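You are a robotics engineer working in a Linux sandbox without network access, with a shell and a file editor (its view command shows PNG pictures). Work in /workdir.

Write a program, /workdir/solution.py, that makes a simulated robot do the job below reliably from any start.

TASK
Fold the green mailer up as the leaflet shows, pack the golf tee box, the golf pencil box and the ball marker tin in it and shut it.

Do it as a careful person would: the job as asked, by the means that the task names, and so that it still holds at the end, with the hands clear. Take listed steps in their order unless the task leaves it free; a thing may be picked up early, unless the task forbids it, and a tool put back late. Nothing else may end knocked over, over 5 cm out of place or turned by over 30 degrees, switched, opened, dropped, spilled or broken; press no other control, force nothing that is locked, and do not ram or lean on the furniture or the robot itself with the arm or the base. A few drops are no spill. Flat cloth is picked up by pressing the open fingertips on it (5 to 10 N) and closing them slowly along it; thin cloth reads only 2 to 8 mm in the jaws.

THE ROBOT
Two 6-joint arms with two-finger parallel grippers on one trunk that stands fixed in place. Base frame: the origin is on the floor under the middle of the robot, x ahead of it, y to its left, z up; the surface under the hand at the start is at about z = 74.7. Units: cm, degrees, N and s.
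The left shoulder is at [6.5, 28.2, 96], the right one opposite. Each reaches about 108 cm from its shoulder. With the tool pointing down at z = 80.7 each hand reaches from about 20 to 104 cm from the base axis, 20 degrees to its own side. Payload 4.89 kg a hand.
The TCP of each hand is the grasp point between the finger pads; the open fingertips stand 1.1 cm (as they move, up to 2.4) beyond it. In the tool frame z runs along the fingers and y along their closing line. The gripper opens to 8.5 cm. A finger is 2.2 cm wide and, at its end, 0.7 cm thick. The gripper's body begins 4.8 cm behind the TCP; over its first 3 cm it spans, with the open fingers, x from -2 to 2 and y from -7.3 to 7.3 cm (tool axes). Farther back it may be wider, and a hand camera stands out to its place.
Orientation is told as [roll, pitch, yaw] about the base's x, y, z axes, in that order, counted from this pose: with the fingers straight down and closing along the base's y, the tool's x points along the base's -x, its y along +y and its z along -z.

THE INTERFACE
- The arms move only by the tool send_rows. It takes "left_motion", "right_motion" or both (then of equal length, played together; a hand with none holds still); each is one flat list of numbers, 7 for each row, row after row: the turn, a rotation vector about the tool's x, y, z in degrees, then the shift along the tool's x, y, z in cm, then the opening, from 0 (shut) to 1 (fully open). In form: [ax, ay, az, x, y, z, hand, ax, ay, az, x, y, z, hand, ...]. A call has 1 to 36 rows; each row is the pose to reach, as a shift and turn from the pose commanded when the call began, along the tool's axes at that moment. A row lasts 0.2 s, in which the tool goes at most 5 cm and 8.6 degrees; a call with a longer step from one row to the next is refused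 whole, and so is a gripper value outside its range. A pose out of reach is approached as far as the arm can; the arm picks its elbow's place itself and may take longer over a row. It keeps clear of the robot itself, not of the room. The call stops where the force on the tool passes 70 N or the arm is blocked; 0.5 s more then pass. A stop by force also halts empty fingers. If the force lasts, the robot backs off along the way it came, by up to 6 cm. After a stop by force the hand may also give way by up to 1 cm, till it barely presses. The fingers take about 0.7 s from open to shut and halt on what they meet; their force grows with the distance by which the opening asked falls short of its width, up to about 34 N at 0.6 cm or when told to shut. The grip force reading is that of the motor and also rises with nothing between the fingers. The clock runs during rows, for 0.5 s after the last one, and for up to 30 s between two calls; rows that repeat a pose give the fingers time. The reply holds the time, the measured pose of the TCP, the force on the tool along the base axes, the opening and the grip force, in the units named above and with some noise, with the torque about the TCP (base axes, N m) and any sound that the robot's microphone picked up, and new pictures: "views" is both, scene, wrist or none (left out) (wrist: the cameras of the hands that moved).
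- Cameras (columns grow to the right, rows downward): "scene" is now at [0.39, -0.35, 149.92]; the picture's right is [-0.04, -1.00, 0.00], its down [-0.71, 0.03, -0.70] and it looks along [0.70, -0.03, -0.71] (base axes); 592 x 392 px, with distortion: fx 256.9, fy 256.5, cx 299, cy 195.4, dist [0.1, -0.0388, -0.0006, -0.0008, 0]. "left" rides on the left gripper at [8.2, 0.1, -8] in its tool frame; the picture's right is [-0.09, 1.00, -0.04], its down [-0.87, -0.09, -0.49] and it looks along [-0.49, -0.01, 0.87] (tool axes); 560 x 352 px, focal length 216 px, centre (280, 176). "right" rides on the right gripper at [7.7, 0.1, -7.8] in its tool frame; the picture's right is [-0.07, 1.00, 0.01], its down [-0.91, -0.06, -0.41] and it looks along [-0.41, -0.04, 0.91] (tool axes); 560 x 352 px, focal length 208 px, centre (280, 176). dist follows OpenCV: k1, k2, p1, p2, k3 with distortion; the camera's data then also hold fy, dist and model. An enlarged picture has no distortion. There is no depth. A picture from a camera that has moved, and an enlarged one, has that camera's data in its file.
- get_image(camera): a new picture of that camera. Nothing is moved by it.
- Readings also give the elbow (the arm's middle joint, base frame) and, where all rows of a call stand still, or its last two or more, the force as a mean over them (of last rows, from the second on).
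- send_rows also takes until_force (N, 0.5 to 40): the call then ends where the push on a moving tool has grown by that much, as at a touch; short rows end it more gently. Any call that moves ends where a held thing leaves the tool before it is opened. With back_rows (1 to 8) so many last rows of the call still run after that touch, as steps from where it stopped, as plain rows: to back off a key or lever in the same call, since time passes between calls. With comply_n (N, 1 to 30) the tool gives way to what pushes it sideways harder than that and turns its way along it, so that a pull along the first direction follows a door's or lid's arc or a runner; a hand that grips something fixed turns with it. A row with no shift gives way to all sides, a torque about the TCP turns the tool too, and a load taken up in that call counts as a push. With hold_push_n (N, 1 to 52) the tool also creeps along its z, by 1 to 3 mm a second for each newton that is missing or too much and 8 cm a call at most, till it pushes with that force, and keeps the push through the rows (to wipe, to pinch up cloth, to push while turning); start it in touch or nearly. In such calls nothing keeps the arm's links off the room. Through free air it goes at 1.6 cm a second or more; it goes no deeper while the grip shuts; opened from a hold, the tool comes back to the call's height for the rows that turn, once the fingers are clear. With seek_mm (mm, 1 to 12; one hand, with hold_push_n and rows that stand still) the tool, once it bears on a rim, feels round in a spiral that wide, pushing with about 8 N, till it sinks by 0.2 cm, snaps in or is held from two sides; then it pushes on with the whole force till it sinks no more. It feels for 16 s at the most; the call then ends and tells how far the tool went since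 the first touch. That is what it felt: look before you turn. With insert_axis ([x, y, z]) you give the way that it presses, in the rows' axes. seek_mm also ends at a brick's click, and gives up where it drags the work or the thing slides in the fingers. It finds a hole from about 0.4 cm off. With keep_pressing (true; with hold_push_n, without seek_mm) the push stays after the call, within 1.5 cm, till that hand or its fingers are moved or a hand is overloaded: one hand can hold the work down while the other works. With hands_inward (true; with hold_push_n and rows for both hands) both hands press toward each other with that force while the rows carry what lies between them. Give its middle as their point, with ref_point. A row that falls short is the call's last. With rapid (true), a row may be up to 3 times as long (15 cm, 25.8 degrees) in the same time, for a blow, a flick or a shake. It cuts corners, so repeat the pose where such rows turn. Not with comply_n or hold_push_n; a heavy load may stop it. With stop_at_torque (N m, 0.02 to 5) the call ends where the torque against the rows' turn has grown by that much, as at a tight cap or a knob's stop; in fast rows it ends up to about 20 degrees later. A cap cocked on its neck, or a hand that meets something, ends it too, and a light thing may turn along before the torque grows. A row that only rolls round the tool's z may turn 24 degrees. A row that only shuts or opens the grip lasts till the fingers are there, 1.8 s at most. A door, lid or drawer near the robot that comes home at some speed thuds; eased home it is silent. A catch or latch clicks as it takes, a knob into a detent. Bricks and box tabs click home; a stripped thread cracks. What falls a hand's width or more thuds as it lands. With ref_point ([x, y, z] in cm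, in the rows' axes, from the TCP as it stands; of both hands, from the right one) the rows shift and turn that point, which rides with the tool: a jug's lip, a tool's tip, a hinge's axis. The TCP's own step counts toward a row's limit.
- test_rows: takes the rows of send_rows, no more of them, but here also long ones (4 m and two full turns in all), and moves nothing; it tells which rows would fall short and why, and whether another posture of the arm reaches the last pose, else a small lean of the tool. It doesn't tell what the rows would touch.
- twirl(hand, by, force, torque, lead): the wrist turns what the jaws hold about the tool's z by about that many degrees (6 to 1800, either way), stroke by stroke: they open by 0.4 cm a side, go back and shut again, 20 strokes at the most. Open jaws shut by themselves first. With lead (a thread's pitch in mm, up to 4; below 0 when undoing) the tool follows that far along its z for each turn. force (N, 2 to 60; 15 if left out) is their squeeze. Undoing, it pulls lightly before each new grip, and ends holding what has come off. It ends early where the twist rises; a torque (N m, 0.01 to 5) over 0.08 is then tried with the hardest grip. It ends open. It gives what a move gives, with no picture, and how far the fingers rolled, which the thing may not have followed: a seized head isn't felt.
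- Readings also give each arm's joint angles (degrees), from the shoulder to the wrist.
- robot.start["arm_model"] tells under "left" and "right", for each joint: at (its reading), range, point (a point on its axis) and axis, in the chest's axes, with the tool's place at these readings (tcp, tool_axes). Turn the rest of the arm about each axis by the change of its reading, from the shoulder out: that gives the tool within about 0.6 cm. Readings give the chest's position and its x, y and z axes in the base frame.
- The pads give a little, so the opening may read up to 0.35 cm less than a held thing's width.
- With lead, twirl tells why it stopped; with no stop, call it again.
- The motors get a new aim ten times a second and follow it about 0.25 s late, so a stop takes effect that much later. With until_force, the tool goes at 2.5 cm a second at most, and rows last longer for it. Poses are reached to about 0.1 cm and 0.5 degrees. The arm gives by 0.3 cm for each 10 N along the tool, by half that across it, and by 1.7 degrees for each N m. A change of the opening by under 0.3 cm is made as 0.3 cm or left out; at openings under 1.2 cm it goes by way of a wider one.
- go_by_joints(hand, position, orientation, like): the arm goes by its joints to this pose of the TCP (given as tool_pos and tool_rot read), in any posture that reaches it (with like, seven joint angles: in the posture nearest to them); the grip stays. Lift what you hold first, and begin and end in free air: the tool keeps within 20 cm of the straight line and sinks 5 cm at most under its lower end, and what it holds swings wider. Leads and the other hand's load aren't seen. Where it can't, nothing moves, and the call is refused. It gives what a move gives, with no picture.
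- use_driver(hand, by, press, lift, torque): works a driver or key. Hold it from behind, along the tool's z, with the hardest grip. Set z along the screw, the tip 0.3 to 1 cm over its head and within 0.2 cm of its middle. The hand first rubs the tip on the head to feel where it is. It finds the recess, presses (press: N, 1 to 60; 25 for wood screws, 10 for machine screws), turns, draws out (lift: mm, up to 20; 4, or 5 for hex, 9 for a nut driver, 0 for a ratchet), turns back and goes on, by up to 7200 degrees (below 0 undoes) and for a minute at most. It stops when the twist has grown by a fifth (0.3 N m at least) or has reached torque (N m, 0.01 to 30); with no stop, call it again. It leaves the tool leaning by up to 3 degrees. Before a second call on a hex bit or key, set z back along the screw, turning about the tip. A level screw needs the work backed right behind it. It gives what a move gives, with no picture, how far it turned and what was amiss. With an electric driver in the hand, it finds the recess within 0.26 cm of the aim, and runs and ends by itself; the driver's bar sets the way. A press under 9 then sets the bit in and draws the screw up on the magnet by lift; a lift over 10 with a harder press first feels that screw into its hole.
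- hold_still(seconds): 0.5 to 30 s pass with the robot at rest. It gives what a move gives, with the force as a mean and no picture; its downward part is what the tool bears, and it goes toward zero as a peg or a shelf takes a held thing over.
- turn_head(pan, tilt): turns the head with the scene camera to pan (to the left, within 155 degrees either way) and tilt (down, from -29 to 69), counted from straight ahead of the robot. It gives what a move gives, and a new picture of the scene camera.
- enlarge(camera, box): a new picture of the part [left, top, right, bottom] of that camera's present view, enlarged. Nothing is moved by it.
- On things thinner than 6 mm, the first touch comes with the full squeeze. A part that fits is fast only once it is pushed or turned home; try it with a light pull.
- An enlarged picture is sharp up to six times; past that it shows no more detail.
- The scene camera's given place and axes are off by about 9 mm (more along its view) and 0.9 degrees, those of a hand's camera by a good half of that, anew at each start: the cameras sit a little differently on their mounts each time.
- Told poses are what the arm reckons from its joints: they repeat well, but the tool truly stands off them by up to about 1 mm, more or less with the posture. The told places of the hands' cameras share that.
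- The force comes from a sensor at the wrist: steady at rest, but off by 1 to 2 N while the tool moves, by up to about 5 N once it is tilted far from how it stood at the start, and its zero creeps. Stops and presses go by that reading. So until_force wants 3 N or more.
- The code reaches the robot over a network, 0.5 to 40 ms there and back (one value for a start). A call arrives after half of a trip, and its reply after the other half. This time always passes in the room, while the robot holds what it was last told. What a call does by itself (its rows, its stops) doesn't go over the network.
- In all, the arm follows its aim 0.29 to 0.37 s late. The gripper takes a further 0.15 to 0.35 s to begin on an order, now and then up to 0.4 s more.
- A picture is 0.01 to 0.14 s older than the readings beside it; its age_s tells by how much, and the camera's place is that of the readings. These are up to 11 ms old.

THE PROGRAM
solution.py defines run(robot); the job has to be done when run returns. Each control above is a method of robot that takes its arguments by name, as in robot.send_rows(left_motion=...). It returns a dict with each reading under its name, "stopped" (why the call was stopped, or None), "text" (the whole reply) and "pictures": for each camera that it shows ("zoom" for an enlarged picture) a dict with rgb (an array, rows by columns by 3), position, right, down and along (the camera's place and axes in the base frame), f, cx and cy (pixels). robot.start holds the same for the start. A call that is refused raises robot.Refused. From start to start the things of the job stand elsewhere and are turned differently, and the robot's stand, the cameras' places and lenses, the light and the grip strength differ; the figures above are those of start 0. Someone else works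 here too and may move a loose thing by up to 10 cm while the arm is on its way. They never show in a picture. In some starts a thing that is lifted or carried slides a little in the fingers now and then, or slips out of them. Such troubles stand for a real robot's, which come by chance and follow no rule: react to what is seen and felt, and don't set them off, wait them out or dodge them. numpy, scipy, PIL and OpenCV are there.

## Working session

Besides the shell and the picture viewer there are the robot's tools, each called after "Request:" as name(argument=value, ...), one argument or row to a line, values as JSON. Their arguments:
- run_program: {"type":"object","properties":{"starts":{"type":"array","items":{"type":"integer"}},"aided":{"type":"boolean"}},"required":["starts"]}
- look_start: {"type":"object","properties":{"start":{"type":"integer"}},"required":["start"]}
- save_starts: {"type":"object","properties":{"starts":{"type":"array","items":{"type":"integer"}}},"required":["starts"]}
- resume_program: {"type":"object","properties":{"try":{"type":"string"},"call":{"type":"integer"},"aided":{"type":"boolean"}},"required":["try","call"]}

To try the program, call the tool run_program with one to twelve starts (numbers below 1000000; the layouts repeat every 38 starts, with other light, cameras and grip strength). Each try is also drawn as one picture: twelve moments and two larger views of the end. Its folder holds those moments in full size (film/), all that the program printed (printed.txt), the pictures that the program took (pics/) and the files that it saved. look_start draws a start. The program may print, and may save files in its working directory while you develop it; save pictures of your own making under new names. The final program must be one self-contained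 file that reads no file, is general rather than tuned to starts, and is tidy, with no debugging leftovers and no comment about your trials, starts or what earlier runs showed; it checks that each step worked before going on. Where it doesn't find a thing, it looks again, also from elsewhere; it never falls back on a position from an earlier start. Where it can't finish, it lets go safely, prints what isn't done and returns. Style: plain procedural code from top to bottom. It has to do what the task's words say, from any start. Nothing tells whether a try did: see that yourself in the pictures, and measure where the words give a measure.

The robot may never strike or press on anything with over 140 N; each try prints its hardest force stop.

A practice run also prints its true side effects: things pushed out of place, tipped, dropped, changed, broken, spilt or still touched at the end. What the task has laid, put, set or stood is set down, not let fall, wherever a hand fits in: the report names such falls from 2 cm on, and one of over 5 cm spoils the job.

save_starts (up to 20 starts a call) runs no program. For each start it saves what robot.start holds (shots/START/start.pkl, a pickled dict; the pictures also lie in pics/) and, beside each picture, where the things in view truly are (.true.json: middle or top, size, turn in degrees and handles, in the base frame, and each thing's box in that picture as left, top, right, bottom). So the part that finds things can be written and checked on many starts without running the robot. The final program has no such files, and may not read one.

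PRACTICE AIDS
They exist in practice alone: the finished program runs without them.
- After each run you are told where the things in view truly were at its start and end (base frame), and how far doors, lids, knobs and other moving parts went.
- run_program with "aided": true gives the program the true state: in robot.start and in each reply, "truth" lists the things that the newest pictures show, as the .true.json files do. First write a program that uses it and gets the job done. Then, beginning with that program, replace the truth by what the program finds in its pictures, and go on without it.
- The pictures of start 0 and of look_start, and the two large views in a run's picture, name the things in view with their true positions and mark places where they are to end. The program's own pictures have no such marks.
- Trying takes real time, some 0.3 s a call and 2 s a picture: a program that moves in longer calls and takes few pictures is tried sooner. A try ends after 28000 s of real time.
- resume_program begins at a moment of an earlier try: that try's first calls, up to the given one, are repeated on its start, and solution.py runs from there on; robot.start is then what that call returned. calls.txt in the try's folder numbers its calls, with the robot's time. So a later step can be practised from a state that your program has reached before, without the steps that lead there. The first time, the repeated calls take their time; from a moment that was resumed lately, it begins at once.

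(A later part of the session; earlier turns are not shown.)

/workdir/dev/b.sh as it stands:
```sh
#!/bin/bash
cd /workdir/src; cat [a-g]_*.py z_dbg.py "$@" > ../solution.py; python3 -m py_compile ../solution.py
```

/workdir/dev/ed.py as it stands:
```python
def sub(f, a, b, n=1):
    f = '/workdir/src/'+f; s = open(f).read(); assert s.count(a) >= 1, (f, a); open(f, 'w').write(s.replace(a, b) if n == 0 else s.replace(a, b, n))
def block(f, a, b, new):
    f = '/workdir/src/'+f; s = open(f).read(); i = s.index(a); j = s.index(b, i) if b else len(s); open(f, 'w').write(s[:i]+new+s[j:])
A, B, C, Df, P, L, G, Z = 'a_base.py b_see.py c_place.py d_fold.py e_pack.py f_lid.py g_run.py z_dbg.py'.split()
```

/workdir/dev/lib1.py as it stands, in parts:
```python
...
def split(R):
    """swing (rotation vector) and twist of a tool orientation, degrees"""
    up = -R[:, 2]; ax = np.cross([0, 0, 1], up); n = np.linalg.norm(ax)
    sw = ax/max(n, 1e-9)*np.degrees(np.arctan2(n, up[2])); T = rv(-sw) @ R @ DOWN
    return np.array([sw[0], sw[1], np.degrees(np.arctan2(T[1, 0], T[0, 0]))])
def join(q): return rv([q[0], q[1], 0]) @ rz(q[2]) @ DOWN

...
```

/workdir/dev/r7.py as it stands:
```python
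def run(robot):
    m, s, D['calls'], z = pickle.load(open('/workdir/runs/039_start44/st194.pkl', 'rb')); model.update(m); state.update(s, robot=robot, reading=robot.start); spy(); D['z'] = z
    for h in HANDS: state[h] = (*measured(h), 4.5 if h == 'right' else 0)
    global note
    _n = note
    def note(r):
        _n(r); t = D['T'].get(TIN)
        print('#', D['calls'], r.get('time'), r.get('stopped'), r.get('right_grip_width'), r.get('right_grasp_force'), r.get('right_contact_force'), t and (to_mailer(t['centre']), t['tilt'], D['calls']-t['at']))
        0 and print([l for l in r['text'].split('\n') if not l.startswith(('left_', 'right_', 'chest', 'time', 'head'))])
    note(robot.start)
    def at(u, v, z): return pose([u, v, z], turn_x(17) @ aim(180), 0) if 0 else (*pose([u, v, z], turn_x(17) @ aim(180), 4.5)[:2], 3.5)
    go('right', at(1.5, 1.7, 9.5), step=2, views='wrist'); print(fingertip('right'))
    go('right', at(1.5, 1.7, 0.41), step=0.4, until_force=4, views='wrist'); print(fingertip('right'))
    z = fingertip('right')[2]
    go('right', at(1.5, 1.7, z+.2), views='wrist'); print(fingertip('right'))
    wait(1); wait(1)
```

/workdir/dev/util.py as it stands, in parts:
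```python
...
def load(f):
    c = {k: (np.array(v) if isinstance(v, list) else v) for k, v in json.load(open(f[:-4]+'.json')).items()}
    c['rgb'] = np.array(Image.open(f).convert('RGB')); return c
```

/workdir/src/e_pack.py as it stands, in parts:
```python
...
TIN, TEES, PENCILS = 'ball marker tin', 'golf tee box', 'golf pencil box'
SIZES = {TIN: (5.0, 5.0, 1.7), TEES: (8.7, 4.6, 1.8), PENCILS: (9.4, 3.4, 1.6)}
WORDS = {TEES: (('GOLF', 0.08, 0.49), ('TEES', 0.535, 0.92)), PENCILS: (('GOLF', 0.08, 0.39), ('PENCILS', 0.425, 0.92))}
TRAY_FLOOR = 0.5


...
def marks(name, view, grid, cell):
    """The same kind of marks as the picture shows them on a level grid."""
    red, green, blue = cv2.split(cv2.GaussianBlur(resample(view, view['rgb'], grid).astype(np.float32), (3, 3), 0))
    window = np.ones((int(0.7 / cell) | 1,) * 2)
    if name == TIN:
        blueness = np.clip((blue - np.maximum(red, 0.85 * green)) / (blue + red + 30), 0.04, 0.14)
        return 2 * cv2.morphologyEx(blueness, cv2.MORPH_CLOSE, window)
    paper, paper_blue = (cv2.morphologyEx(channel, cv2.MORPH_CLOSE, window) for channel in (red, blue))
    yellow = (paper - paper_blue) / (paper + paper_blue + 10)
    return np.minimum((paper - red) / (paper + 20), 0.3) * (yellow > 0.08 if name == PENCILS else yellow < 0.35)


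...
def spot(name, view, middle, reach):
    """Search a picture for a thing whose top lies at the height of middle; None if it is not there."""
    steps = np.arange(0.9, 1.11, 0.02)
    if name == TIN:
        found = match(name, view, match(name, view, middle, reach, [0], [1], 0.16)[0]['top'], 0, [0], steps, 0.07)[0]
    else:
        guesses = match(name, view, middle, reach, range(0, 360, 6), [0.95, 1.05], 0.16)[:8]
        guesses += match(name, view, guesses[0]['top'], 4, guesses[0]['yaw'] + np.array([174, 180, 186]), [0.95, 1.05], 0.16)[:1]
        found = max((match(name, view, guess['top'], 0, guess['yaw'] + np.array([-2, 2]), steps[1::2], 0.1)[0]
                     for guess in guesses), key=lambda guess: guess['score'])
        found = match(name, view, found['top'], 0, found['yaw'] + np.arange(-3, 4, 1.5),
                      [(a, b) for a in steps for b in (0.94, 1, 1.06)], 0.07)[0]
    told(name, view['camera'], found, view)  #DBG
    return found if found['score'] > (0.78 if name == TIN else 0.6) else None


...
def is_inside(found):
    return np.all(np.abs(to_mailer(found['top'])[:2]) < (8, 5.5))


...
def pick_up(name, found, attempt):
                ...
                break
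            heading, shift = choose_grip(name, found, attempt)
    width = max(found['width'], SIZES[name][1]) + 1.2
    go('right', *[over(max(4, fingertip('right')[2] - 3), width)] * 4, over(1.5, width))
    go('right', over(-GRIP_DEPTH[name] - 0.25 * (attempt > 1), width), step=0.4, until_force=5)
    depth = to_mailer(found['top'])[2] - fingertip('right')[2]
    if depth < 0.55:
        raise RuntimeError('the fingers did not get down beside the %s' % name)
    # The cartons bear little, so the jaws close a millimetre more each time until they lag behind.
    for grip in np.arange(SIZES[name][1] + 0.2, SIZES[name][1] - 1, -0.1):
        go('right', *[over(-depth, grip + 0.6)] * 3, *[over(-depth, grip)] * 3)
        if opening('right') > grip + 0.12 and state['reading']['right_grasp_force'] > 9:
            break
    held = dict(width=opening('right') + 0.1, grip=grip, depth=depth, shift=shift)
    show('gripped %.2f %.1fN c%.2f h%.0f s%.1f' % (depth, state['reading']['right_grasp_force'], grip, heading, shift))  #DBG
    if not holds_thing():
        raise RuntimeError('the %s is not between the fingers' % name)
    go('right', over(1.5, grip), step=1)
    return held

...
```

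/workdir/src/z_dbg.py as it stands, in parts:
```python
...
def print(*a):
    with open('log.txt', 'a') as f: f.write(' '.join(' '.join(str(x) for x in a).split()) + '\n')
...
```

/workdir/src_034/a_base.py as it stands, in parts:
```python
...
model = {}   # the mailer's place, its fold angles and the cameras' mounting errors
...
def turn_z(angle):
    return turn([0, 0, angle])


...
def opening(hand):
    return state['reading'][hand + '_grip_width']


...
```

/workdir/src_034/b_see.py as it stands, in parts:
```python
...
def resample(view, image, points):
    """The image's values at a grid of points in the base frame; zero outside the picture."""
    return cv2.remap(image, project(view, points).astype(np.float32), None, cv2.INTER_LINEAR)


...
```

```bash
cd /workdir && sed -i 's/\[:2\], 3.5)/[:2], 4.3)/' dev/r7.py && dev/b.sh ../dev/r7.py; for d in runs/039_start*; do echo -n "${d:14} "; sed -n '/== pack golf tee box 0/,$p' $d/log.txt | grep -E "gripped|slipped|^down" | sed -E 's/ h[0-9]+ s.* R([0-9])/ R\1/; s/ F.*//; s/pack the.*/SLIP/; s/ u .*//; s/gripped//' | tr '\n' '|'; echo; done
```

```text
38  1.38 11.0N c4.20 R4.49|down 0.81/0.72| 0.75 16.0N c3.10 R3.43|down 1.54/1.15|
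39  1.34 10.8N c4.60 R4.88|down 0.83/0.76| 0.74 11.4N c3.00 R3.28|down 1.78/1.16|
40  1.33 13.5N c3.70 R3.95|down 0.87/0.77| 0.85 13.3N c3.10 R3.36|down 1.08/1.05|
41  1.27 11.8N c4.10 R4.37|down 0.98/0.83| 0.73 9.3N c3.30 R3.55|down 1.54/1.17|
44  1.22 10.3N c3.90 R4.25|down 1.09/0.88| 0.86 9.6N c2.90 R3.19|down 1.14/1.04|
45  1.34 10.0N c3.80 R4.05|down 0.89/0.76| 0.77 11.5N c2.80 R3.13|down 1.31/1.13|
47  1.12 12.2N c3.90 R4.24|down 1.10/0.98| 0.85 12.2N c3.00 R3.33|down 1.11/1.05|
49  1.32 9.1N c4.30 R4.72|down 1.01/0.78| 0.91 10.1N c3.00 R3.48|down 1.68/0.99|
50  1.40 11.3N c3.60 R3.97|down 0.76/0.70|
52  1.28 9.3N c4.20 R4.43|down 1.00/0.82| 0.81 12.1N c2.90 R3.15|down 1.68/1.09|
54  1.29 9.9N c4.50 R4.79|down 0.89/0.81| 0.74 10.7N c3.00 R3.33|down 1.31/1.16|
56  1.25 10.1N c4.40 R4.73|down 1.03/0.85| 0.73 9.6N c2.80 R3.12|down 1.81/1.17|
```

Request:
resume_program(
  try="039_start44",
  call=216,
  aided=true,
)

```text
start 44: the program ran to its end; ended at 533 s after 5 calls; force stops 0; side effects: gift markers was dropped, not set down; the hand isn't clear of gift; ball marker tin was let fall 7 cm into its place; picture: runs/043_start44/film.png
truly, at the start (base frame, cm): green mailer middle [76.7, 17.2, 75.5], turned -76.0 degrees; golf tee box middle [49.8, -11.9, 76.6], turned -72.0 degrees; green mailer inside top [77.0, 17.3, 75.6], turned -76.0 degrees; golf pencil box middle [55.3, -17.2, 76.6], turned -148.0 degrees; ball marker tin middle [58.0, -22.2, 76.5], turned 0.0 degrees; green mailer left front ear middle [65.1, 25.7, 75.5], turned to -0.0 degrees (shut 90.0, open 0.0); gift tray middle [54.2, -18.2, 75.8], turned -146.0 degrees; green mailer front wall middle [67.7, 15.0, 75.5], turned to 0.0 degrees (shut 90.0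, open 0.0); green mailer left outer wall middle [73.6, 29.4, 75.5], turned to -0.0 degrees (shut 90.0, open 0.0); green mailer right front ear middle [70.5, 4.3, 75.5], turned to -0.0 degrees (shut 90.0, open 0.0); green mailer left wall top middle [72.6, 33.2, 75.5], turned to 0.0 degrees (shut 90.0, open 0.0); green mailer left inner wall middle [71.7, 37.0, 75.5], turned to 0.0 degrees (shut 90.0, open 0.0); green mailer right outer wall middle [79.7, 5.1, 75.5], turned to -0.0 degrees (shut 90.0, open 0.0); green mailer left back ear middle [82.8, 30.2, 75.5], turned to 0.0 degrees (shut 90.0, open 0.0); green mailer back wall middle [85.7, 19.5, 75.5], turned to -0.0 degrees (shut 90.0, open 0.0); green mailer right wall top middle [80.7, 1.3, 75.5], turned to 0.0 degrees (shut 90.0, open 0.0)
truly, at the end (base frame, cm): green mailer middle [61.0, 14.9, 75.5], turned -90.0 degrees; golf tee box middle [49.8, -11.9, 76.6], turned -72.0 degrees; green mailer inside top [61.4, 14.9, 75.6], turned -90.0 degrees; golf pencil box middle [55.3, -17.2, 76.6], turned -148.0 degrees; ball marker tin middle [62.5, 2.6, 76.1], turned 5.0 degrees; green mailer back wall middle [66.7, 14.9, 79.1], turned to 89.4 degrees (shut 90.0, open 0.0); green mailer right inner wall middle [61.0, 6.7, 79.2], turned to 91.9 degrees (shut 90.0, open 0.0); green mailer front wall middle [55.3, 14.9, 79.1], turned to 90.0 degrees (shut 90.0, open 0.0); green mailer right outer wall middle [61.0, 6.0, 79.1], turned to 89.6 degrees (shut 90.0, open 0.0); green mailer right wall top middle [61.0, 6.4, 82.8], turned to 87.5 degrees (shut 90.0, open 0.0); green mailer left inner wall middle [61.0, 23.0, 79.2], turned to 88.8 degrees (shut 90.0, open 0.0); green mailer left outer wall middle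 [61.0, 23.7, 79.1], turned to 89.6 degrees (shut 90.0, open 0.0); green mailer left wall top middle [61.0, 23.4, 82.8], turned to 90.6 degrees (shut 90.0, open 0.0); green mailer lid middle [66.7, 14.9, 88.3], turned to 0.5 degrees (shut 90.0, open 0.0); green mailer right lid wing middle [66.7, 4.5, 88.2], turned to 0.1 degrees (shut 90.0, open 0.0); green mailer left lid wing middle [66.7, 25.3, 88.2], turned to -0.0 degrees (shut 90.0, open 0.0)
truly, parts that move: green mailer left front ear turns from 90 (shut) to 0 (open) degrees: -0 at the start, -0 to -0 on the way, -0 at the end; green mailer front wall turns from 90 (shut) to 0 (open) degrees: 0 at the start, 0 to 90 on the way, 90 at the end; green mailer left outer wall turns from 90 (shut) to 0 (open) degrees: -0 at the start, -0 to 89.6 on the way, 89.6 at the end; green mailer right front ear turns from 90 (shut) to 0 (open) degrees: -0 at the start, -0 to -0 on the way, -0 at the end; green mailer left wall top turns from 90 (shut) to 0 (open) degrees: 0 at the start, 0 to 90.6 on the way, 90.6 at the end; green mailer left inner wall turns from 90 (shut) to 0 (open) degrees: 0 at the start, 0 to 88.8 on the way, 88.8 at the end; green mailer right outer wall turns from 90 (shut) to 0 (open) degrees: -0 at the start, -0 to 89.6 on the way, 89.6 at the end; green mailer left back ear turns from 90 (shut) to 0 (open) degrees: 0 at the start, 0 to 0 on the way, 0 at the end
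```

```bash
cd /workdir && cut -c1-250 runs/043_start44/log.txt
```

```text
# 194 521.5 None 4.64 35.8 [1.3, 0.9, -0.9] (array([17.1 , 0.79, 9.86]), 0, 0)
>>#195 heard: thud
# 195 523.7 None 4.36 0.1 [0.1, 0.0, 0.5] (array([12.4 , 1.38, 0.86]), 0, 0)
[1.48 1.69 9.4 ]
# 196 529.1 stopped in row 23 (right hand): the force on the tool changed by as much as was asked; the commanded pose now lies on the row's line, as far along as the tool got 4.36 0.0 [0.8, 0.1, 1.3] (array([12.4 , 1.38, 0.86]), 0, 0)
[1.45 1.74 0.73]
# 197 530.0 None 4.36 0.0 [1.0, 0.5, 0.6] (array([12.4 , 1.38, 0.86]), 0, 0)
[1.54 1.65 0.87]
# 198 531.5 None 4.36 0.1 [1.2, 0.6, 0.6] (array([12.4 , 1.38, 0.86]), 0, 0)
# 199 533.0 None 4.36 0.1 [1.1, 0.3, 0.7] (array([12.4 , 1.38, 0.86]), 0, 0)
```

```bash
cd /workdir && cat dev/cat.py; python3 dev/cat.py runs/039_start50/it282.jpg runs/039_start50/it311.jpg runs/039_start50/it314.jpg runs/039_start50/it321.jpg; cat dev/t9.py
```

```text
import sys, glob
from PIL import Image
ims = [Image.open(glob.glob('/workdir/runs/'+a)[0]).convert('RGB') for a in sys.argv[1:]]
for i in ims: i.thumbnail((520, 345))
n = 3 if len(ims) != 4 else 2
W = Image.new('RGB', (520*min(n, len(ims)), 345*((len(ims)+n-1)//n)))
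for k, i in enumerate(ims): W.paste(i, (k % n*520, k//n*345))
W.save('/workdir/pics/s.png')
import pickle, glob, sys
src = ''.join(open('../src/%s.py' % f).read() for f in ('a_base', 'b_see', 'e_pack'))
files = []
for f in sorted(glob.glob('../runs/03[24]*/it*.pkl')):
    vs, m, (name, t, fo), T, tints = pickle.load(open(f, 'rb'))
    if name == 'ball marker tin' and t and vs[0]['camera'] == 'right' and fo['score'] > .8: files.append(f)
for k in (1, .7, .5, .3):
    exec(src.replace('140 * SIZES[TIN][2]', '%f * 140 * SIZES[TIN][2]' % k)); told = lambda *a: None
    R = []
    for f in files:
        vs, m, (name, t, fo), T, tints = pickle.load(open(f, 'rb')); model.update(m)
        g = spot(name, vs[0], fo['top'], 3); e = to_mailer([*t['centre'][:2], 0])-to_mailer(g['top'])
        R.append([vs[0]['position'][2]-g['top'][2], g['score'], e[0], e[1], t['size'][0]-g['width'], abs(to_mailer(g['top'])[0])])
    R = np.array(R); np.set_printoptions(precision=2, suppress=True)
    for nm, s in (('near', (R[:, 0] < 14) & (R[:, 5] > 9)), ('far', (R[:, 0] > 14) & (R[:, 5] > 9)), ('in', R[:, 5] < 9)): print(k, nm, s.sum(), R[s].mean(0)[:5], R[s].std(0)[2:5], R[s, 1].min())Traceback (most recent call last):
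  File "/workdir/dev/cat.py", line 3, in <module>
    ims = [Image.open(glob.glob('/workdir/runs/'+a)[0]).convert('RGB') for a in sys.argv[1:]]
                      ~~~~~~~~~~~~~~~~~~~~~~~~~~~~~^^^
IndexError: list index out of range
```

View /workdir/pics/s.png

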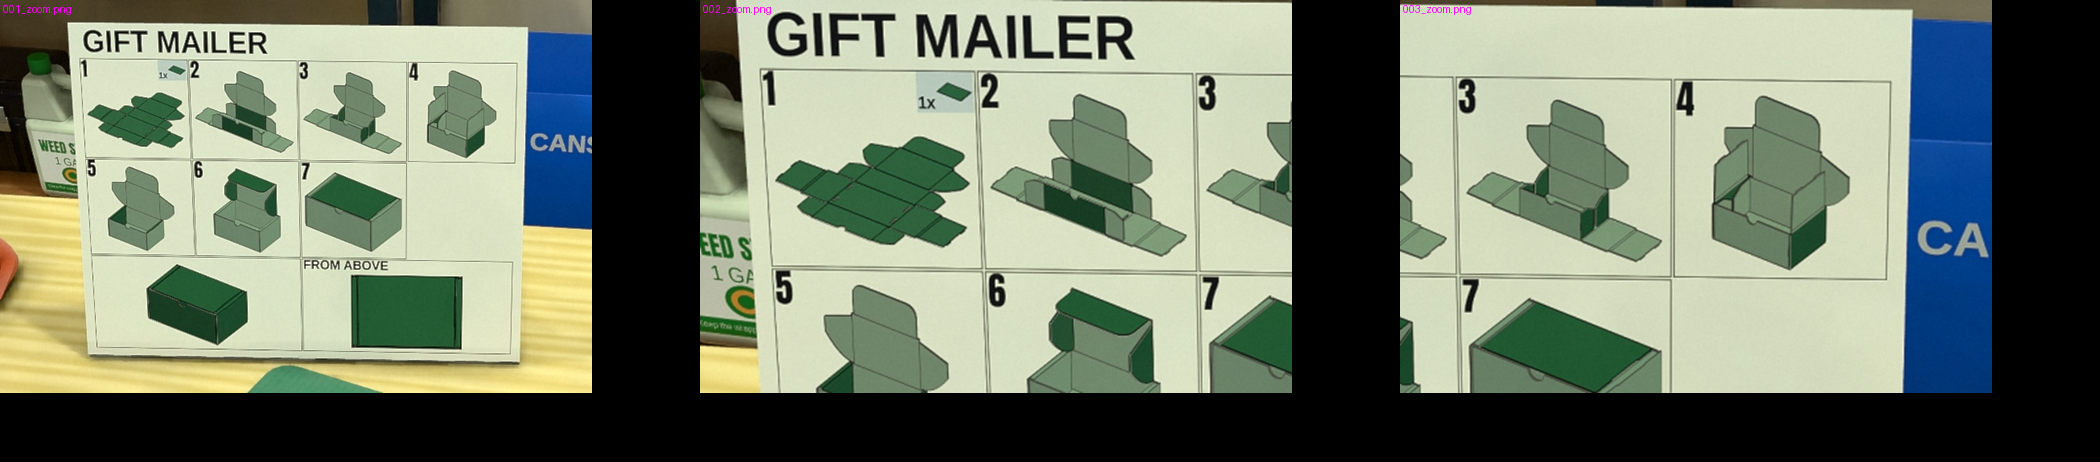

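```bash
cd /workdir && python3 dev/cat.py 039_start50/it282.jpg 039_start50/it311.jpg 039_start50/it314.jpg 039_start50/it321.jpg
```

```text
(no output)
```

View /workdir/pics/s.png

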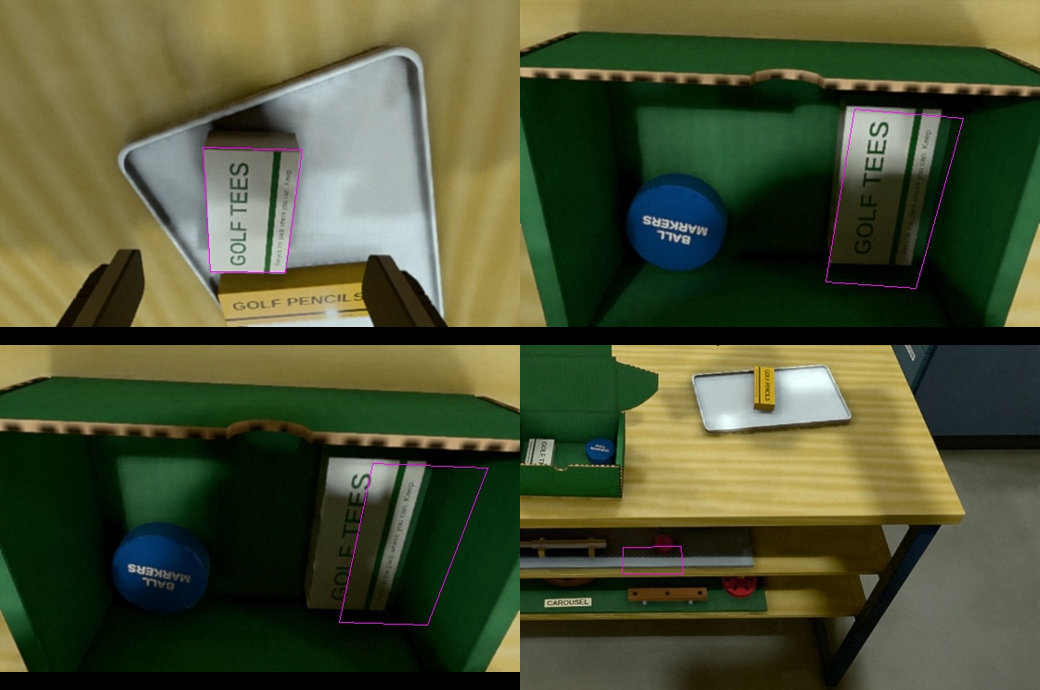

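```bash
cd /workdir/dev && cat > t10.py <<'EOF'
import pickle, glob, sys
exec(''.join(open('../src/%s.py' % f).read() for f in ('a_base', 'b_see', 'e_pack')))
np.set_printoptions(precision=2, suppress=True, linewidth=200)
R = {}
for f in sorted(glob.glob('../runs/03[59]*/it*.pkl')):
    vs, m, (name, t, fo), T, tints = pickle.load(open(f, 'rb')); model.update(m)
    if name == TIN or not t: continue
    top = np.array([*t['centre'][:2], t['foot_top_z'][1]])
    if np.linalg.norm(top[:2]-fo['top'][:2]) > 2: continue
    cell = .1; down, along = np.mgrid[-1.3:1.3:cell, -3.5:3.5:cell]
    grid = top + np.dstack([along, -down, 0*down]) @ turn_z(t['yaw']).T
    red, green, blue = cv2.split(cv2.GaussianBlur(resample(vs[0], vs[0]['rgb'], grid).astype(np.float32), (3, 3), 0))
    w = np.ones((7, 7)); p, pg, pb = (cv2.morphologyEx(c, cv2.MORPH_CLOSE, w) for c in (red, green, blue))
    y = (p-pb)/(p+pb+10); o = (p-pg)/(p+pg+10)
    R.setdefault((name, vs[0]['camera'], bool(is_inside(dict(top=top)))), []).append([*np.percentile(y, [10, 50, 90]), *np.percentile(o, [10, 50, 90]), np.percentile(p, 10), fo['score']])
for k, r in sorted(R.items()):
    r = np.array(r); print(k, len(r)); print(np.percentile(r, [0, 5, 50, 95, 100], axis=0))
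EOF
python3 t10.py
```

```text
('golf pencil box', 'right', False) 39
[[  0.01   0.09   0.2    0.     0.01   0.02 152.19   0.53]
 [  0.08   0.26   0.42   0.01   0.04   0.05 156.21   0.75]
 [  0.55   0.65   0.72   0.07   0.09   0.1  196.88   0.92]
 [  0.83   0.88   0.92   0.15   0.16   0.17 235.71   0.94]
 [  0.84   0.89   0.94   0.15   0.17   0.19 252.86   0.96]]
('golf pencil box', 'right', True) 40
[[  0.41   0.63   0.66   0.     0.01   0.01  55.25   0.8 ]
 [  0.57   0.69   0.71   0.04   0.04   0.04  64.07   0.82]
 [  0.76   0.83   0.89   0.1    0.11   0.12 104.88   0.92]
 [  0.83   0.88   0.91   0.15   0.17   0.17 157.24   0.94]
 [  0.84   0.88   0.92   0.15   0.17   0.19 181.56   0.95]]
('golf pencil box', 'scene', False) 44
[[  0.11   0.2    0.24   0.02   0.03   0.04 157.69   0.9 ]
 [  0.26   0.31   0.33   0.02   0.03   0.04 161.52   0.91]
 [  0.42   0.52   0.57   0.07   0.08   0.09 205.71   0.93]
 [  0.74   0.83   0.93   0.12   0.14   0.16 232.86   0.95]
 [  0.75   0.83   0.95   0.13   0.14   0.16 235.75   0.96]]
('golf tee box', 'right', False) 43
[[ -0.04  -0.02  -0.02  -0.12  -0.05  -0.05 121.     0.56]
 [ -0.02  -0.01  -0.    -0.07  -0.02  -0.02 148.54   0.73]
 [  0.02   0.04   0.05  -0.01   0.     0.01 187.     0.91]
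 [  0.07   0.09   0.13   0.01   0.03   0.05 240.     0.93]
 [  0.11   0.13   0.14   0.03   0.05   0.07 252.31   0.94]]
('golf tee box', 'right', True) 51
[[ -0.03  -0.02  -0.01  -0.24  -0.06  -0.06  27.56   0.33]
 [ -0.01  -0.     0.04  -0.1   -0.02  -0.01  29.31   0.35]
 [  0.03   0.09   0.16  -0.02   0.01   0.02  77.     0.87]
 [  0.1    0.31   0.44   0.03   0.05   0.07 161.25   0.92]
 [  0.14   0.32   0.45   0.05   0.06   0.09 170.55   0.92]]
('golf tee box', 'scene', False) 41
[[ -0.04  -0.     0.    -0.17  -0.03  -0.02 104.12   0.74]
 [ -0.02   0.     0.    -0.15  -0.03  -0.02 106.38   0.83]
 [  0.01   0.03   0.04  -0.04  -0.     0.   190.5    0.88]
 [  0.1    0.12   0.13   0.     0.04   0.05 222.06   0.92]
 [  0.11   0.13   0.14   0.01   0.05   0.05 236.5    0.94]]
```

```bash
cd /workdir/dev && python3 - <<'EOF'
exec(open('ed.py').read())
sub(P, "(paper + paper_blue + 10)", "(paper + paper_blue + 80)")
sub(P, "yellow > 0.08 if name == PENCILS else yellow < 0.35", "yellow > 0.06 if name == PENCILS else yellow < 0.3")
EOF
cat > t11.py <<'EOF'
import pickle, glob, sys
from multiprocessing import Pool
exec(''.join(open('../src/%s.py' % f).read() for f in ('a_base', 'b_see', 'e_pack')))
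cv2.setNumThreads(1)
np.set_printoptions(precision=2, suppress=True, linewidth=200)
last = {}
def told(name, tag, f, view): last['f'] = f
def one(f):
    vs, m, (name, t, fo), T, tints = pickle.load(open(f, 'rb')); model.update(m)
    if name == TIN or not t: return
    top = np.array([*t['centre'][:2], t['foot_top_z'][1]])
    if np.linalg.norm(top[:2]-fo['top'][:2]) > 2: return
    spot(name, vs[0], top, 5); a = last['f']
    other = TEES if name == PENCILS else PENCILS
    spot(other, vs[0], top, 0); b = last['f']
    return (name, vs[0]['camera'], bool(is_inside(dict(top=top)))), [fo['score'], a['score'], np.linalg.norm(a['top'][:2]-top[:2]), b['score'] if np.linalg.norm(b['top'][:2]-top[:2]) < 2.5 else 0], f
R = {}
with Pool(4) as p:
    for r in p.map(one, sorted(glob.glob('../runs/03[59]*/it*.pkl'))):
        if r:
            R.setdefault(r[0], []).append(r[1])
            if r[1][1] < .7 or r[1][3] > .6: print(r[0], np.array(r[1]), r[2])
for k, r in sorted(R.items()):
    r = np.array(r); print(k, len(r)); print(np.percentile(r, [0, 5, 50, 95, 100], axis=0).T)
EOF
nproc; time python3 t11.py
```

```text
2
('golf tee box', 'scene', False) [0.92 0.92 0.6  0.63] ../runs/035_start4/it203.pkl
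('golf tee box', 'scene', False) [0.92 0.93 0.58 0.63] ../runs/035_start4/it236.pkl
('golf tee box', 'right', False) [0.56 0.55 1.32 0.  ] ../runs/039_start40/it237.pkl
('golf tee box', 'right', True) [0.66 0.69 0.13 0.54] ../runs/039_start40/it261.pkl
('golf pencil box', 'right', False) [0.53 0.52 0.28 0.  ] ../runs/039_start40/it279.pkl
('golf tee box', 'right', False) [0.67 0.66 0.26 0.  ] ../runs/039_start45/it242.pkl
('golf tee box', 'right', True) [0.6  0.75 0.38 0.62] ../runs/039_start45/it263.pkl
('golf tee box', 'right', True) [0.83 0.84 0.28 0.68] ../runs/039_start45/it272.pkl
('golf tee box', 'right', True) [0.67 0.68 0.15 0.49] ../runs/039_start50/it302.pkl
('golf tee box', 'right', True) [0.39 0.79 0.05 0.64] ../runs/039_start50/it314.pkl
('golf tee box', 'right', True) [0.36 0.79 0.05 0.64] ../runs/039_start50/it343.pkl
('golf tee box', 'right', True) [0.36 0.78 0.05 0.64] ../runs/039_start50/it372.pkl
('golf tee box', 'right', True) [0.4  0.79 0.05 0.64] ../runs/039_start50/it401.pkl
('golf tee box', 'right', True) [0.42 0.8  0.05 0.64] ../runs/039_start50/it430.pkl
('golf tee box', 'right', True) [0.39 0.79 0.05 0.64] ../runs/039_start50/it459.pkl
('golf pencil box', 'right', False) 39
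[[0.53 0.75 0.92 0.94 0.96]
 [0.52 0.76 0.92 0.95 0.95]
 [0.03 0.05 0.18 0.32 0.47]
 [0.   0.   0.   0.45 0.51]]
('golf pencil box', 'right', True) 40
[[0.8  0.82 0.92 0.94 0.95]
 [0.82 0.88 0.91 0.94 0.94]
 [0.07 0.08 0.17 0.48 0.58]
 [0.   0.   0.   0.23 0.25]]
('golf pencil box', 'scene', False) 44
[[0.9  0.91 0.93 0.95 0.96]
 [0.91 0.91 0.92 0.95 0.96]
 [0.04 0.15 0.33 0.47 0.5 ]
 [0.   0.   0.   0.47 0.54]]
('golf tee box', 'right', False) 43
[[0.56 0.73 0.91 0.93 0.94]
 [0.55 0.73 0.9  0.93 0.95]
 [0.04 0.07 0.17 0.41 1.32]
 [0.   0.   0.   0.43 0.54]]
('golf tee box', 'right', True) 51
[[0.33 0.35 0.87 0.92 0.92]
 [0.68 0.77 0.88 0.92 0.93]
 [0.04 0.05 0.15 0.44 0.52]
 [0.   0.   0.4  0.64 0.68]]
('golf tee box', 'scene', False) 41
[[0.74 0.83 0.88 0.92 0.94]
 [0.74 0.83 0.89 0.93 0.94]
 [0.14 0.15 0.28 0.38 0.6 ]
 [0.   0.   0.   0.46 0.63]]
real	3m31.574s
user	6m29.636s
sys	0m3.318s
```

```bash
cd /workdir/dev && python3 - <<'EOF'
exec(open('ed.py').read())
sub(P, """    yellow = (paper - paper_blue) / (paper + paper_blue + 80)
    return np.minimum((paper - red) / (paper + 20), 0.3) * (yellow > 0.06 if name == PENCILS else yellow < 0.3)""",
"""    yellow = paper - paper_blue
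    right_colour = yellow > 30 if name == PENCILS else yellow < 0.3 * (paper + paper_blue + 80)
    return np.minimum((paper - red) / (paper + 20), 0.3) * right_colour""")
sub(P, "(0.78 if name == TIN else 0.6)", "LEAST_SCORE[name]")
sub(P, "TRAY_FLOOR = 0.5\n", "LEAST_SCORE = {TIN: 0.78, TEES: 0.65, PENCILS: 0.7}\nTRAY_FLOOR = 0.5\n")
sub(P, """    # The cartons bear little, so the jaws close a millimetre more each time until they lag behind.
    for grip in np.arange(SIZES[name][1] + 0.2, SIZES[name][1] - 1, -0.1):""",
"""    # The tin takes a firm grip. The cartons bear little, so the jaws close a millimetre more each time until they lag behind.
    for grip in [3.8] if name == TIN else np.arange(SIZES[name][1] + 0.1, SIZES[name][1] - 1.2, -0.1):""")
sub(P, "if opening('right') > grip + 0.12 and", "if opening('right') > grip + 0.27 and")
EOF
cat ../src/f_lid.py ../src/d_fold.py
```

```text
# ---------------------------------------------------------------- the lid

def fold_wing(hand, attempt):
    sign, holder = SIDE[hand], OTHER[hand]

    def push(angle, gap=0, out=0):
        c, s = cos_sin(angle)
        tool = turn_z(-sign * np.interp(angle, (60, 140), (0, 15))) @ aim(180, OUTWARD[hand], 56)
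        return against([sign * (7.7 + 4.8 * c + out), 5.65 - 4.8 * s, 13.2], np.array([-sign * s, -c, 0]), tool, gap)

    pinch_front_wall(holder, 2.6)
    go(holder, on_front_wall(holder, 2.6, up=-0.4))
    go(hand, push(0, -6, 7), push(0, 2.5, 7), push(0, 2.5))
    go(hand, *[push(angle) for angle in range(0, 151, 10)], push(157 + 8 * attempt), step=1)
    show('wing')  #DBG
    wait(10)
    go(hand, *[push(angle) for angle in range(150, 59, -15)], push(60, 0, 7), step=2)
    release_front_wall(holder, 2.6)
    model[hand + ' wing'] = 88


def on_tuck(lid, tuck, r, out=0):
    """The point r from the tuck's crease and out from its mid-plane, at these fold angles."""
    (c1, s1), (c2, s2) = cos_sin(lid), cos_sin(lid + tuck)
    return np.array([1, 5.65 - 10.97 * s1 - r * s2 + out * c2, 7.43 + 10.97 * c1 + r * c2 + out * s2])


def hold_by_the_rim():
    press_on('right', [8.48, 0, 7.6], aim(180, 0, 45), 22)


def fold_tuck(attempt):
    def grip(lid, tuck, width=0, r=3.5):
        return pose(on_tuck(lid, tuck, r), turn_x(lid + tuck) @ aim(90), width)

    lid, tuck = model['lid'], model['tuck']
    hold_by_the_rim()
    go('left', pose([-10, 0, 31], aim(90), 5), grip(lid, tuck, 5, 10), grip(lid, tuck, 5), step=3)
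    go('left', *[grip(lid, tuck, width) for width in (3, 1.5, 0, 0, 0)])
    if not 0.1 < opening('left') < 0.7:
        raise RuntimeError('the tuck is not between the fingers')
    go('left', *[grip(*angles) for angles in np.linspace((lid, tuck), (-10, 96), 24)], step=1)
    show('tuck')  #DBG
    wait(10)
    go('left', *[grip(*angles) for angles in np.linspace((-10, 96), (0, 46), 11)],
       *[grip(0, 46, width) for width in (1.3, 2, 4, 4)], grip(0, 46, 4, 11), step=2)
    lift_off('right')
    model.update(lid=0, tuck=45)


def shut_lid(attempt):
    def astride(lid, tuck, r, width=None, limit=-np.inf):
        """Open jaws over the tuck's crease: the front finger on the tuck, the back one on the lid."""
        front = np.maximum(on_tuck(lid, tuck, r, CARD / 2), [0, limit, 0])
        c, s = cos_sin(lid)
        width = width or 5.65 + (CARD / 2 - (front[2] - 7.43) * s) / c - front[1]
        return pose(front + [0, width / 2, max(0, 0.42 / np.tan(np.radians(lid + tuck)))], aim(90), width)

    def lower(lid, inward):
        return astride(lid, np.interp(lid, (8, 30, 59, 71), (116, 119, 119, 107)), np.interp(lid, (8, 53, 71), (5.3, 3.8, 2.4)),
                       limit=inward - 4.05)

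    def back_finger(v, z, width=OPEN):
        return pose([1, v - width / 2, z], aim(90), width)

    if model['lid'] > 20:
        raise RuntimeError('the lid stands half shut')
    hold_by_the_rim()
    go('left', pose([-10, 0, 31], aim(90), 6.3), pose([1, 3, 29], aim(90), 6.3), astride(0, 30, 5.3, 6.3), step=2)
    zero = force('left')
    go('left', *[astride(tuck / 20, tuck, 5.3, 6.3) for tuck in range(35, 111, 5)], step=1)
    go('left', *[lower(lid, 0) for lid in range(8, 48, 3)], step=0.6)
    for inward in (0, 0.5, 0.9):
        go('left', *[lower(lid, inward) for lid in range(50, 72, 3)], step=0.6)
        show('tucked'); snap()  #DBG
        if (force('left') - zero)[2] < 14.5 + 4 * inward:
            break
        go('left', *[lower(lid, inward) for lid in range(68, 46, -3)], step=0.6)
    else:
        raise RuntimeError('the tuck and the wings do not go in')
    if go('left', back_finger(1.7, 8.9, 7.4), back_finger(1.7, 8.9), back_finger(0, 9), back_finger(-2, 8.5),
          back_finger(-3.5, 8), step=0.5, until_force=20):
        raise RuntimeError('the lid is blocked')
    go('left', back_finger(-3.5, 7.1), step=0.2)
    show('shut %.2f' % fingertip('left')[2])  #DBG
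    wait(10)
    state['lid down'] = fingertip('left')[2] < 7.8
    go('left', back_finger(-3.5, 13), step=1.5)
    lift_off('right')
    model.update(lid=90, tuck=90)

# ---------------------------------------------------------------- holding the mailer

def press_on(hand, spot, tool, push):
    """Hold the mailer down with the shut fingers."""
    tip = spot + UP * tip_reach(tool, UP)
    go(hand, pose(tip - tool[:, 2] * 14, tool))
    if go(hand, pose(tip + UP * 0.6, tool), until_force=15):
        raise RuntimeError('something is in the way of the holding hand')
    zero, goal = force(hand), tip - UP * push * 0.035
    for _ in range(3):
        go(hand, pose(goal, tool), step=0.4)
        error = force(hand) - zero - UP * push
        if np.abs(error).max() < 3:
            break
        goal = goal + np.clip(error / [45, 45, 22], -0.6, 0.6)
    show('press %s' % (fingertip(hand) - tip))  #DBG
    if abs(fingertip(hand)[2] - tip[2]) > 0.6:
        raise RuntimeError('the holding hand missed the card')
    state['pressed'] = tip, tool


def lift_off(hand):
    tip, tool = state['pressed']
    go(hand, *[pose(tip + UP * z, tool) for z in (-0.6, 0, 0.6)], pose(tip - tool[:, 2] * 14, tool))


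def on_front_wall(hand, u=4.4, width=0, wall=90, up=0, roll=0):
    """The hand pinching the front wall; roll tips the whole blank about its edge on the hand's side."""
    sign = SIDE[hand]
    tilt, tip_over, pivot = turn_x(90 - wall), turn_y(sign * roll), np.array([sign * 24, 0, 0])
    tip = [sign * u, -5.65, CARD / 2 + up] + tilt @ (UP * 4.3)
    tool = aim(180 + 90 * sign, OUTWARD[hand], np.interp(u, (2.6, 4.4), (4, 12)))
    return pose(pivot + tip_over @ (tip - pivot), tip_over @ tilt @ tool, width)


def pinch_front_wall(hand, u=4.4):
    wall = np.clip(model['front wall'], 60, 100)
    go(hand, pose([SIDE[hand] * 10, -13, 20], aim(180 + 90 * SIDE[hand]), 4), on_front_wall(hand, u, 4, wall, 6), step=3)
    if go(hand, on_front_wall(hand, u, 4, wall), until_force=8):
        raise RuntimeError('the fingers did not get over the front wall')
    go(hand, *[on_front_wall(hand, u, width, wall) for width in (2.5, 1.3, 0, 0, 0)])
    show('pinched')  #DBG
    if not 0.1 < opening(hand) < 0.7:
        raise RuntimeError('the front wall is not between the fingers')
    return wall


def release_front_wall(hand, u=4.4, wall=90):
    go(hand, *[on_front_wall(hand, u, width, wall) for width in (0, 2, 4)], on_front_wall(hand, u, 4, wall, 6),
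       pose([SIDE[hand] * 8, -12, 17], aim(180 + 90 * SIDE[hand]), 4), step=3)


def drag_to(goal):
    """Slide the mailer over the table by its front wall."""
    hand = 'left' if model['y'] + goal[1] > 30 and model['x'] + goal[0] > 110 else 'right'
    wall = pinch_front_wall(hand, 2.6)
    path = []
    for place in np.linspace([model[key] for key in PLACE], goal, 6):
        model.update(zip(PLACE, place))
        path.append(on_front_wall(hand, 2.6, wall=wall))
    go(hand, *path, step=1)
    show('dragged')  #DBG
    release_front_wall(hand, 2.6, wall)


def against(point, normal, tool, gap=0):
    """Shut fingers touching a panel at this point of its mid-plane, to push it along the normal."""
    return pose(point - normal * (CARD / 2 + gap + tip_reach(tool, normal)), tool)


def finger_against(point, normal, tool, width, gap=0):
    """The same for one finger of the open hand."""
    back = CARD / 2 + gap + tip_reach(tool, normal, (1.1, 0.21))
    return pose(point - normal * back, tool, width, (0, width / 2 + 0.21, 0))


# ---------------------------------------------------------------- folding the tray

def hook_front_edge(push):
    """One pad presses on the front wall's edge, lifts it by friction and rolls in underneath."""
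    upright = aim(270)

    def at(depth, z, yaw=4, roll=-2, lean=2, corner=1.1, rise=0):
        tool = turn_x(lean) @ turn_z(-yaw) @ turn_y(roll) @ upright
        v = -5.65 + depth - np.sqrt(7.27 ** 2 - min(z, 4) ** 2)
        return pose([3.6 - corner, v, z], tool, OPEN, upright.T @ [-corner, -OPEN / 2, rise])

    go('right', at(-2, 8), at(-1, 1.5), at(-0.8, 0.6))
    zero = force('right')
    for z in (-0.1, -0.25, -0.4):
        go('right', at(-0.8, z), step=0.3)
        load = (force('right') - zero)[2]
        if load > 1:
            break
    z += (load - 0.7) / 22
    for depth in push / 25 + 0.2 * np.arange(5):
        go('right', at(depth, z), step=0.3)
        load = (zero - force('right'))[1]
        if load > push / 2:
            break
    else:
        raise RuntimeError("the finger did not meet the front wall's edge")
    depth += (push - load) / 22
    show('hook z %.2f d %.2f f %.1f' % (z, depth, load))  #DBG
    go('right', at(depth + 0.04, z + 0.45, 4, 3), at(depth + 0.08, z + 0.9, 4, 18),
       at(depth + 0.1, z + 1.0, -4, 18, 6, -1.1, 0.7), at(depth + 0.12, z + 1.3, -4, 8, 25, -1.1, 0.7),
       at(depth + 0.22, z + 1.5, -3, 0, 48, -1.1, 0.7), at(depth + 0.08, z + 2.2, 0, 0, 48, -1.1, 1.8),
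       step=0.4, spin=4)


def fold_front_wall(attempt):
    def push(angle):
        c, s = cos_sin(angle)
        r = np.interp(angle, (25, 60), (5.8, 5.3))
        tool = turn_x(np.interp(angle, (25, 120), (48, 5))) @ turn_y(np.interp(angle, (25, 70), (0, 14))) @ aim(270)
        return finger_against([3.6, -5.65 - r * c, CARD / 2 + r * s], np.array([0, s, c]), tool,
                              np.interp(angle, (30, 100), (OPEN, 4.5)), np.interp(angle, (25, 50), (0.6, 0)))

    press_on('left', [-2.5, 2.5, CARD], aim(135, 135, 22), 30)
    confirm_place('right')
    if model['front wall'] < 22:
        hook_front_edge((7, 8.5, 6)[attempt % 3])
    else:
        go('right', pose([3.6, -19, 8], turn_x(48) @ aim(270), OPEN))
    go('right', *[push(angle) for angle in range(25, 146, 10)], push(148), step=1)
    show('over')  #DBG
    wait(10)
    go('right', *[push(angle) for angle in range(135, 54, -10)], pose([5, -8, 15], aim(270, 0, 14), 8), step=2)
    lift_off('left')
    model['front wall'] = 78


def fold_back_wall(attempt):
    def jaw(u, z, width=OPEN):
        return pose([u, 26.5, z], aim(195, 195, 55), width, (0, width / 2, 0))

    def lever(angle, u=-5.2):
        c, s = cos_sin(angle)
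        tool = aim(np.interp(angle, (0, 90), (195, 90)), np.interp(angle, (12, 60), (195, 180)), 45)
        return finger_against([u, 5.65 + 20.6 * c, CARD / 2 + 20.6 * s], np.array([0, -s, c]), tool, OPEN,
                              np.interp(angle, (0, 70), (1.5, 0)))

    def push(angle, r=20.6, u=-4.5):
        c, s = cos_sin(angle)
        toward = np.interp(angle, (12, 50), (195, 180))
        tool = turn_x(-np.interp(angle, (100, 130), (0, 12))) @ aim(toward, toward, np.interp(angle, (90, 130), (55, 30)))
        return against([u, 5.65 + r * c, CARD / 2 + r * s], np.array([0, -s, c]), tool)

    if model['back wall'] < 22:
        # Tip the blank by its front wall so that a finger gets under the tuck, then break the crease.
        wall = pinch_front_wall('right')
        go('left', jaw(-9, 12), jaw(-8.5, 1.3))
        go('right', on_front_wall('right', wall=wall, roll=12), step=1.5)
        go('left', jaw(-5.1, 1.3), step=2)
        go('right', on_front_wall('right', wall=wall - 5), step=1.5)
        go('left', *[jaw(-5.1, 1.3, width) for width in np.linspace(8, 2, 12)])
        show('under'); snap()  #DBG
        release_front_wall('right', wall=wall - 5)
        press_on('right', [3, -0.5, CARD], aim(270, 0, 18), 20)
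        go('left', *[jaw(-5.1, 1.3, width) for width in np.linspace(2.5, OPEN, 12)])
        go('left', *[lever(angle) for angle in range(12, 73, 6)], step=2)
        show('72'); snap()  #DBG
        go('left', *[lever(angle) for angle in range(66, 23, -6)], lever(24, -16), step=2.5)
        lift_off('right')
    else:
        go('left', push(24, u=-22))
    press_on('right', [14.8, 0, CARD], aim(180, 0, 42), 25)
    go('left', *[push(14, u=-11)] * 3, push(14), *[push(angle) for angle in range(20, 131, 10)], push(130, 8, -3), step=2.5)
    show('130')  #DBG
    go('left', *[push(angle, 7, -3) for angle in (140, 148, 154)], step=0.5)
    show('154'); snap()  #DBG
    wait(30)
    go('left', push(135, 7, -3), push(125, 9, -3), *[push(angle) for angle in range(125, 74, -10)], push(75, u=-20), step=2.5)
    lift_off('right')
    model['back wall'] = 86


def fold_ears(hand, attempt):
    sign = SIDE[hand]

    def push(end, angle, gap=0, out=0):
        c, s = cos_sin(angle)
        r = np.interp(angle, (40, 90), (4.0, 3.6))
        tool = turn_z(-sign * np.interp(angle, (60, 140), (0, 12 * (end > 0)))) @ aim(180, OUTWARD[hand], 56)
        point = [sign * (8.5 + r * c + out), end * (5.65 - r * s), 1.8 + 0.6 * out]
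        return against(point, np.array([-sign * s, -end * c, 0]), tool, gap)

    pinch_front_wall(OTHER[hand])
    go(OTHER[hand], on_front_wall(OTHER[hand]), on_front_wall(OTHER[hand], up=-0.3), step=0.5)
    for end, name in ((-1, hand + ' front ear'), (1, hand + ' back ear')):
        go(hand, push(end, 0, 2.5, 7), push(end, 0, 2.5))
        go(hand, *[push(end, angle) for angle in range(0, 151, 10)], step=1)
        show('ear')  #DBG
        wait(8)
        go(hand, *[push(end, angle) for angle in range(140, 49, -15)], push(end, 50, 0, 7), step=2)
        model[name] = 85
    release_front_wall(OTHER[hand])


def side_folds(hand):
    return [hand + ' outer wall', hand + ' wall top', hand + ' inner wall']


def straighten_back_wall(hand):
    """Nudge the back wall upright, as its ears would else stand in the way of the wall top."""
    def push(gap, out=0):
        tool = turn_z(SIDE[hand] * 12) @ aim(180, OUTWARD[hand], 56)
        return against([SIDE[hand] * (7 + out), 5.65, 4 + 0.6 * out], np.array([0, -1, 0]), tool, gap)

    go(hand, push(2, 10), push(2))
    go(hand, push(-0.4), step=0.4)
    show('nudged')  #DBG
    go(hand, push(1), step=0.3)
    go(hand, push(1.5, 10), push(0, 16))


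def roll_side_over(hand):
    """Tip the blank so that the fingers get under the flap, raise the outer wall and roll the inner wall over the ears."""
    sign, holder = SIDE[hand], OTHER[hand]

    def rod(u, z):
        return pose([sign * u, -2, z], aim(180, OUTWARD[hand], 55))

    def push(u, z, r, angle, lean, v=-2, gap=0):
        c, s = cos_sin(angle)
        return against([sign * (u + r * c), v, z + r * s], np.array([-sign * s, 0, c]), aim(180, OUTWARD[hand], lean), gap)

    go(hand, rod(26.5, 10), rod(26.5, 4))
    if model[hand + ' outer wall'] < 25:
        go(holder, on_front_wall(holder, roll=11), step=1.5)
        show('roll')  #DBG
    go(hand, rod(21, 4), step=2)
    go(holder, on_front_wall(holder, up=-0.3), step=1)
    go(hand, *[push(8.83, CARD / 2, 12.6, angle, np.interp(angle, (40, 90), (55, 40)), gap=np.interp(angle, (0, 40), (1.5, 0)))
               for angle in range(30, 91, 6)], step=1.5)
    show('up')  #DBG
    go(hand, *[push(8.83 - 0.43 * t, 8.1 - 0.2 * t, 4.8, 90 + 90 * t, 40 - 30 * t, 1.5 * t - 2)
               for t in np.linspace(1 / 9, 1, 9)], step=1)


def fold_side(hand, attempt):
    sign, holder = SIDE[hand], OTHER[hand]

    def jaws(inner, outer, z, lean=0):
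        return pose([sign * (inner + outer) / 2, lean * 0.15 - 0.5, z], aim(180, 270, lean), outer - inner)

    def outer_finger(u, z):
        return pose([sign * u, -0.5, z], aim(180, OUTWARD[hand], 55), OPEN, (0, -sign * OPEN / 2, 0))

    pinch_front_wall(holder)
    go(holder, on_front_wall(holder), step=0.5)
    if not state['locked']:
        straighten_back_wall(hand)
    if model[hand + ' wall top'] + model[hand + ' inner wall'] < 50:
        roll_side_over(hand)
        go(hand, *[jaws(3.6, outer, 8.2) for outer in [*np.linspace(4.5, 12, 10), 12, 12]])
        go(hand, *[jaws(4, 12, 6.6)] * 2, *[jaws(4.1, outer, 6) for outer in np.linspace(11.5, 9.1, 6)], step=0.4)
    else:
        go(hand, outer_finger(20, 9), outer_finger(18, 4), outer_finger(12, 4), outer_finger(9.3, 5.5), jaws(4.1, 9.2, 6), step=1, spin=5)
    model.update(zip(side_folds(hand), (50, 38, 65)))
    show('over')  #DBG
    # Squeeze both walls together and draw the tabs down into their slots; at last the palm presses on the wall top.
    go(hand, jaws(5.3, 9.1, 4.3, 8), jaws(6.6, 9.1, 3.2, 20), step=0.4)
    show('w2.5')  #DBG
    if D.get('fail') and not attempt: raise RuntimeError('test')  #DBG
    state['clicks'] = 0
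    go(hand, jaws(7.05, 9.05, 3.4, 20), jaws(7.45, 9.05, 3.7, 20), jaws(7.75, 9.05, 4, 20), *[jaws(8.49, 8.49, 4.2, 20)] * 3)
    show('w0')  #DBG
    if not 0.7 < opening(hand) < 1.6:
        raise RuntimeError('the walls and ears are not between the fingers')
    for z, slack in ((2, 0), (1.2, 0), (0.6, 0), (0.6, 0.55), (0, 0.55), (-0.5, 0.55), (-1, 0.55)):
        go(hand, *[jaws(8.49 - slack, 8.49 + slack, z, 20)] * 2, step=0.25)
        show('slide %.1f' % z)  #DBG
        if state['clicks'] >= 2 or slack and np.linalg.norm(force(hand)) > 48:
            break
    snap()  #DBG
    go(hand, *[jaws(7.5, 9.5, 2.8, 20)] * 3, jaws(7.5, 9.5, 10, 20))
    if state['clicks']:
        state['locked'].update({'front wall': 90, 'back wall': 90, hand + ' front ear': 90, hand + ' back ear': 90})
        state['locked'].update(zip(side_folds(hand), (89.6, 84, 95)))
        model.update(state['locked'])
        go(hand, *[pose([sign * 8.3, 0, 8.8], aim(180, 270, 12))] * 4)
        go(hand, pose([sign * 8.3, 0, 6.6], aim(180, 270, 12)), step=0.2)
        show('top clicks %d' % state['clicks'])  #DBG
    go(hand, pose([sign * 8.3, 0, 13], aim(180, 270, 12)), step=1)
    go(hand, lookout(hand))
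    release_front_wall(holder)
```

```bash
cd /workdir && dev/b.sh && cat dev/sum.py
```

```text
import sys, glob, re
for d in sorted(glob.glob('/workdir/runs/%s*' % sys.argv[1]), key=lambda d: int(d.split('start')[1])):
    L = open(d+'/log.txt').read().split('\n'); print('###', d[14:], open(d+'/printed.txt').read()[-400:].strip())
    for i, l in enumerate(L):
        if re.search(r'^== .* [1-9] #|TROUBLE|STOP|Not fin|^(pack|raise|fold|lock|shut|move) the|>>', l) and 'click' not in l and not re.search(r'short by 0\.\d cm and [01]\.0', l): print('  ', re.sub(r'out of reach.*\(row \d+:| \(1 is at the shoulder\)', '', l)[:150])
    print('  ', *[l[:170] for l in L if l.startswith('packed')])
    print('  end:', [l for l in L if l.startswith('look')][-1][:120])
```

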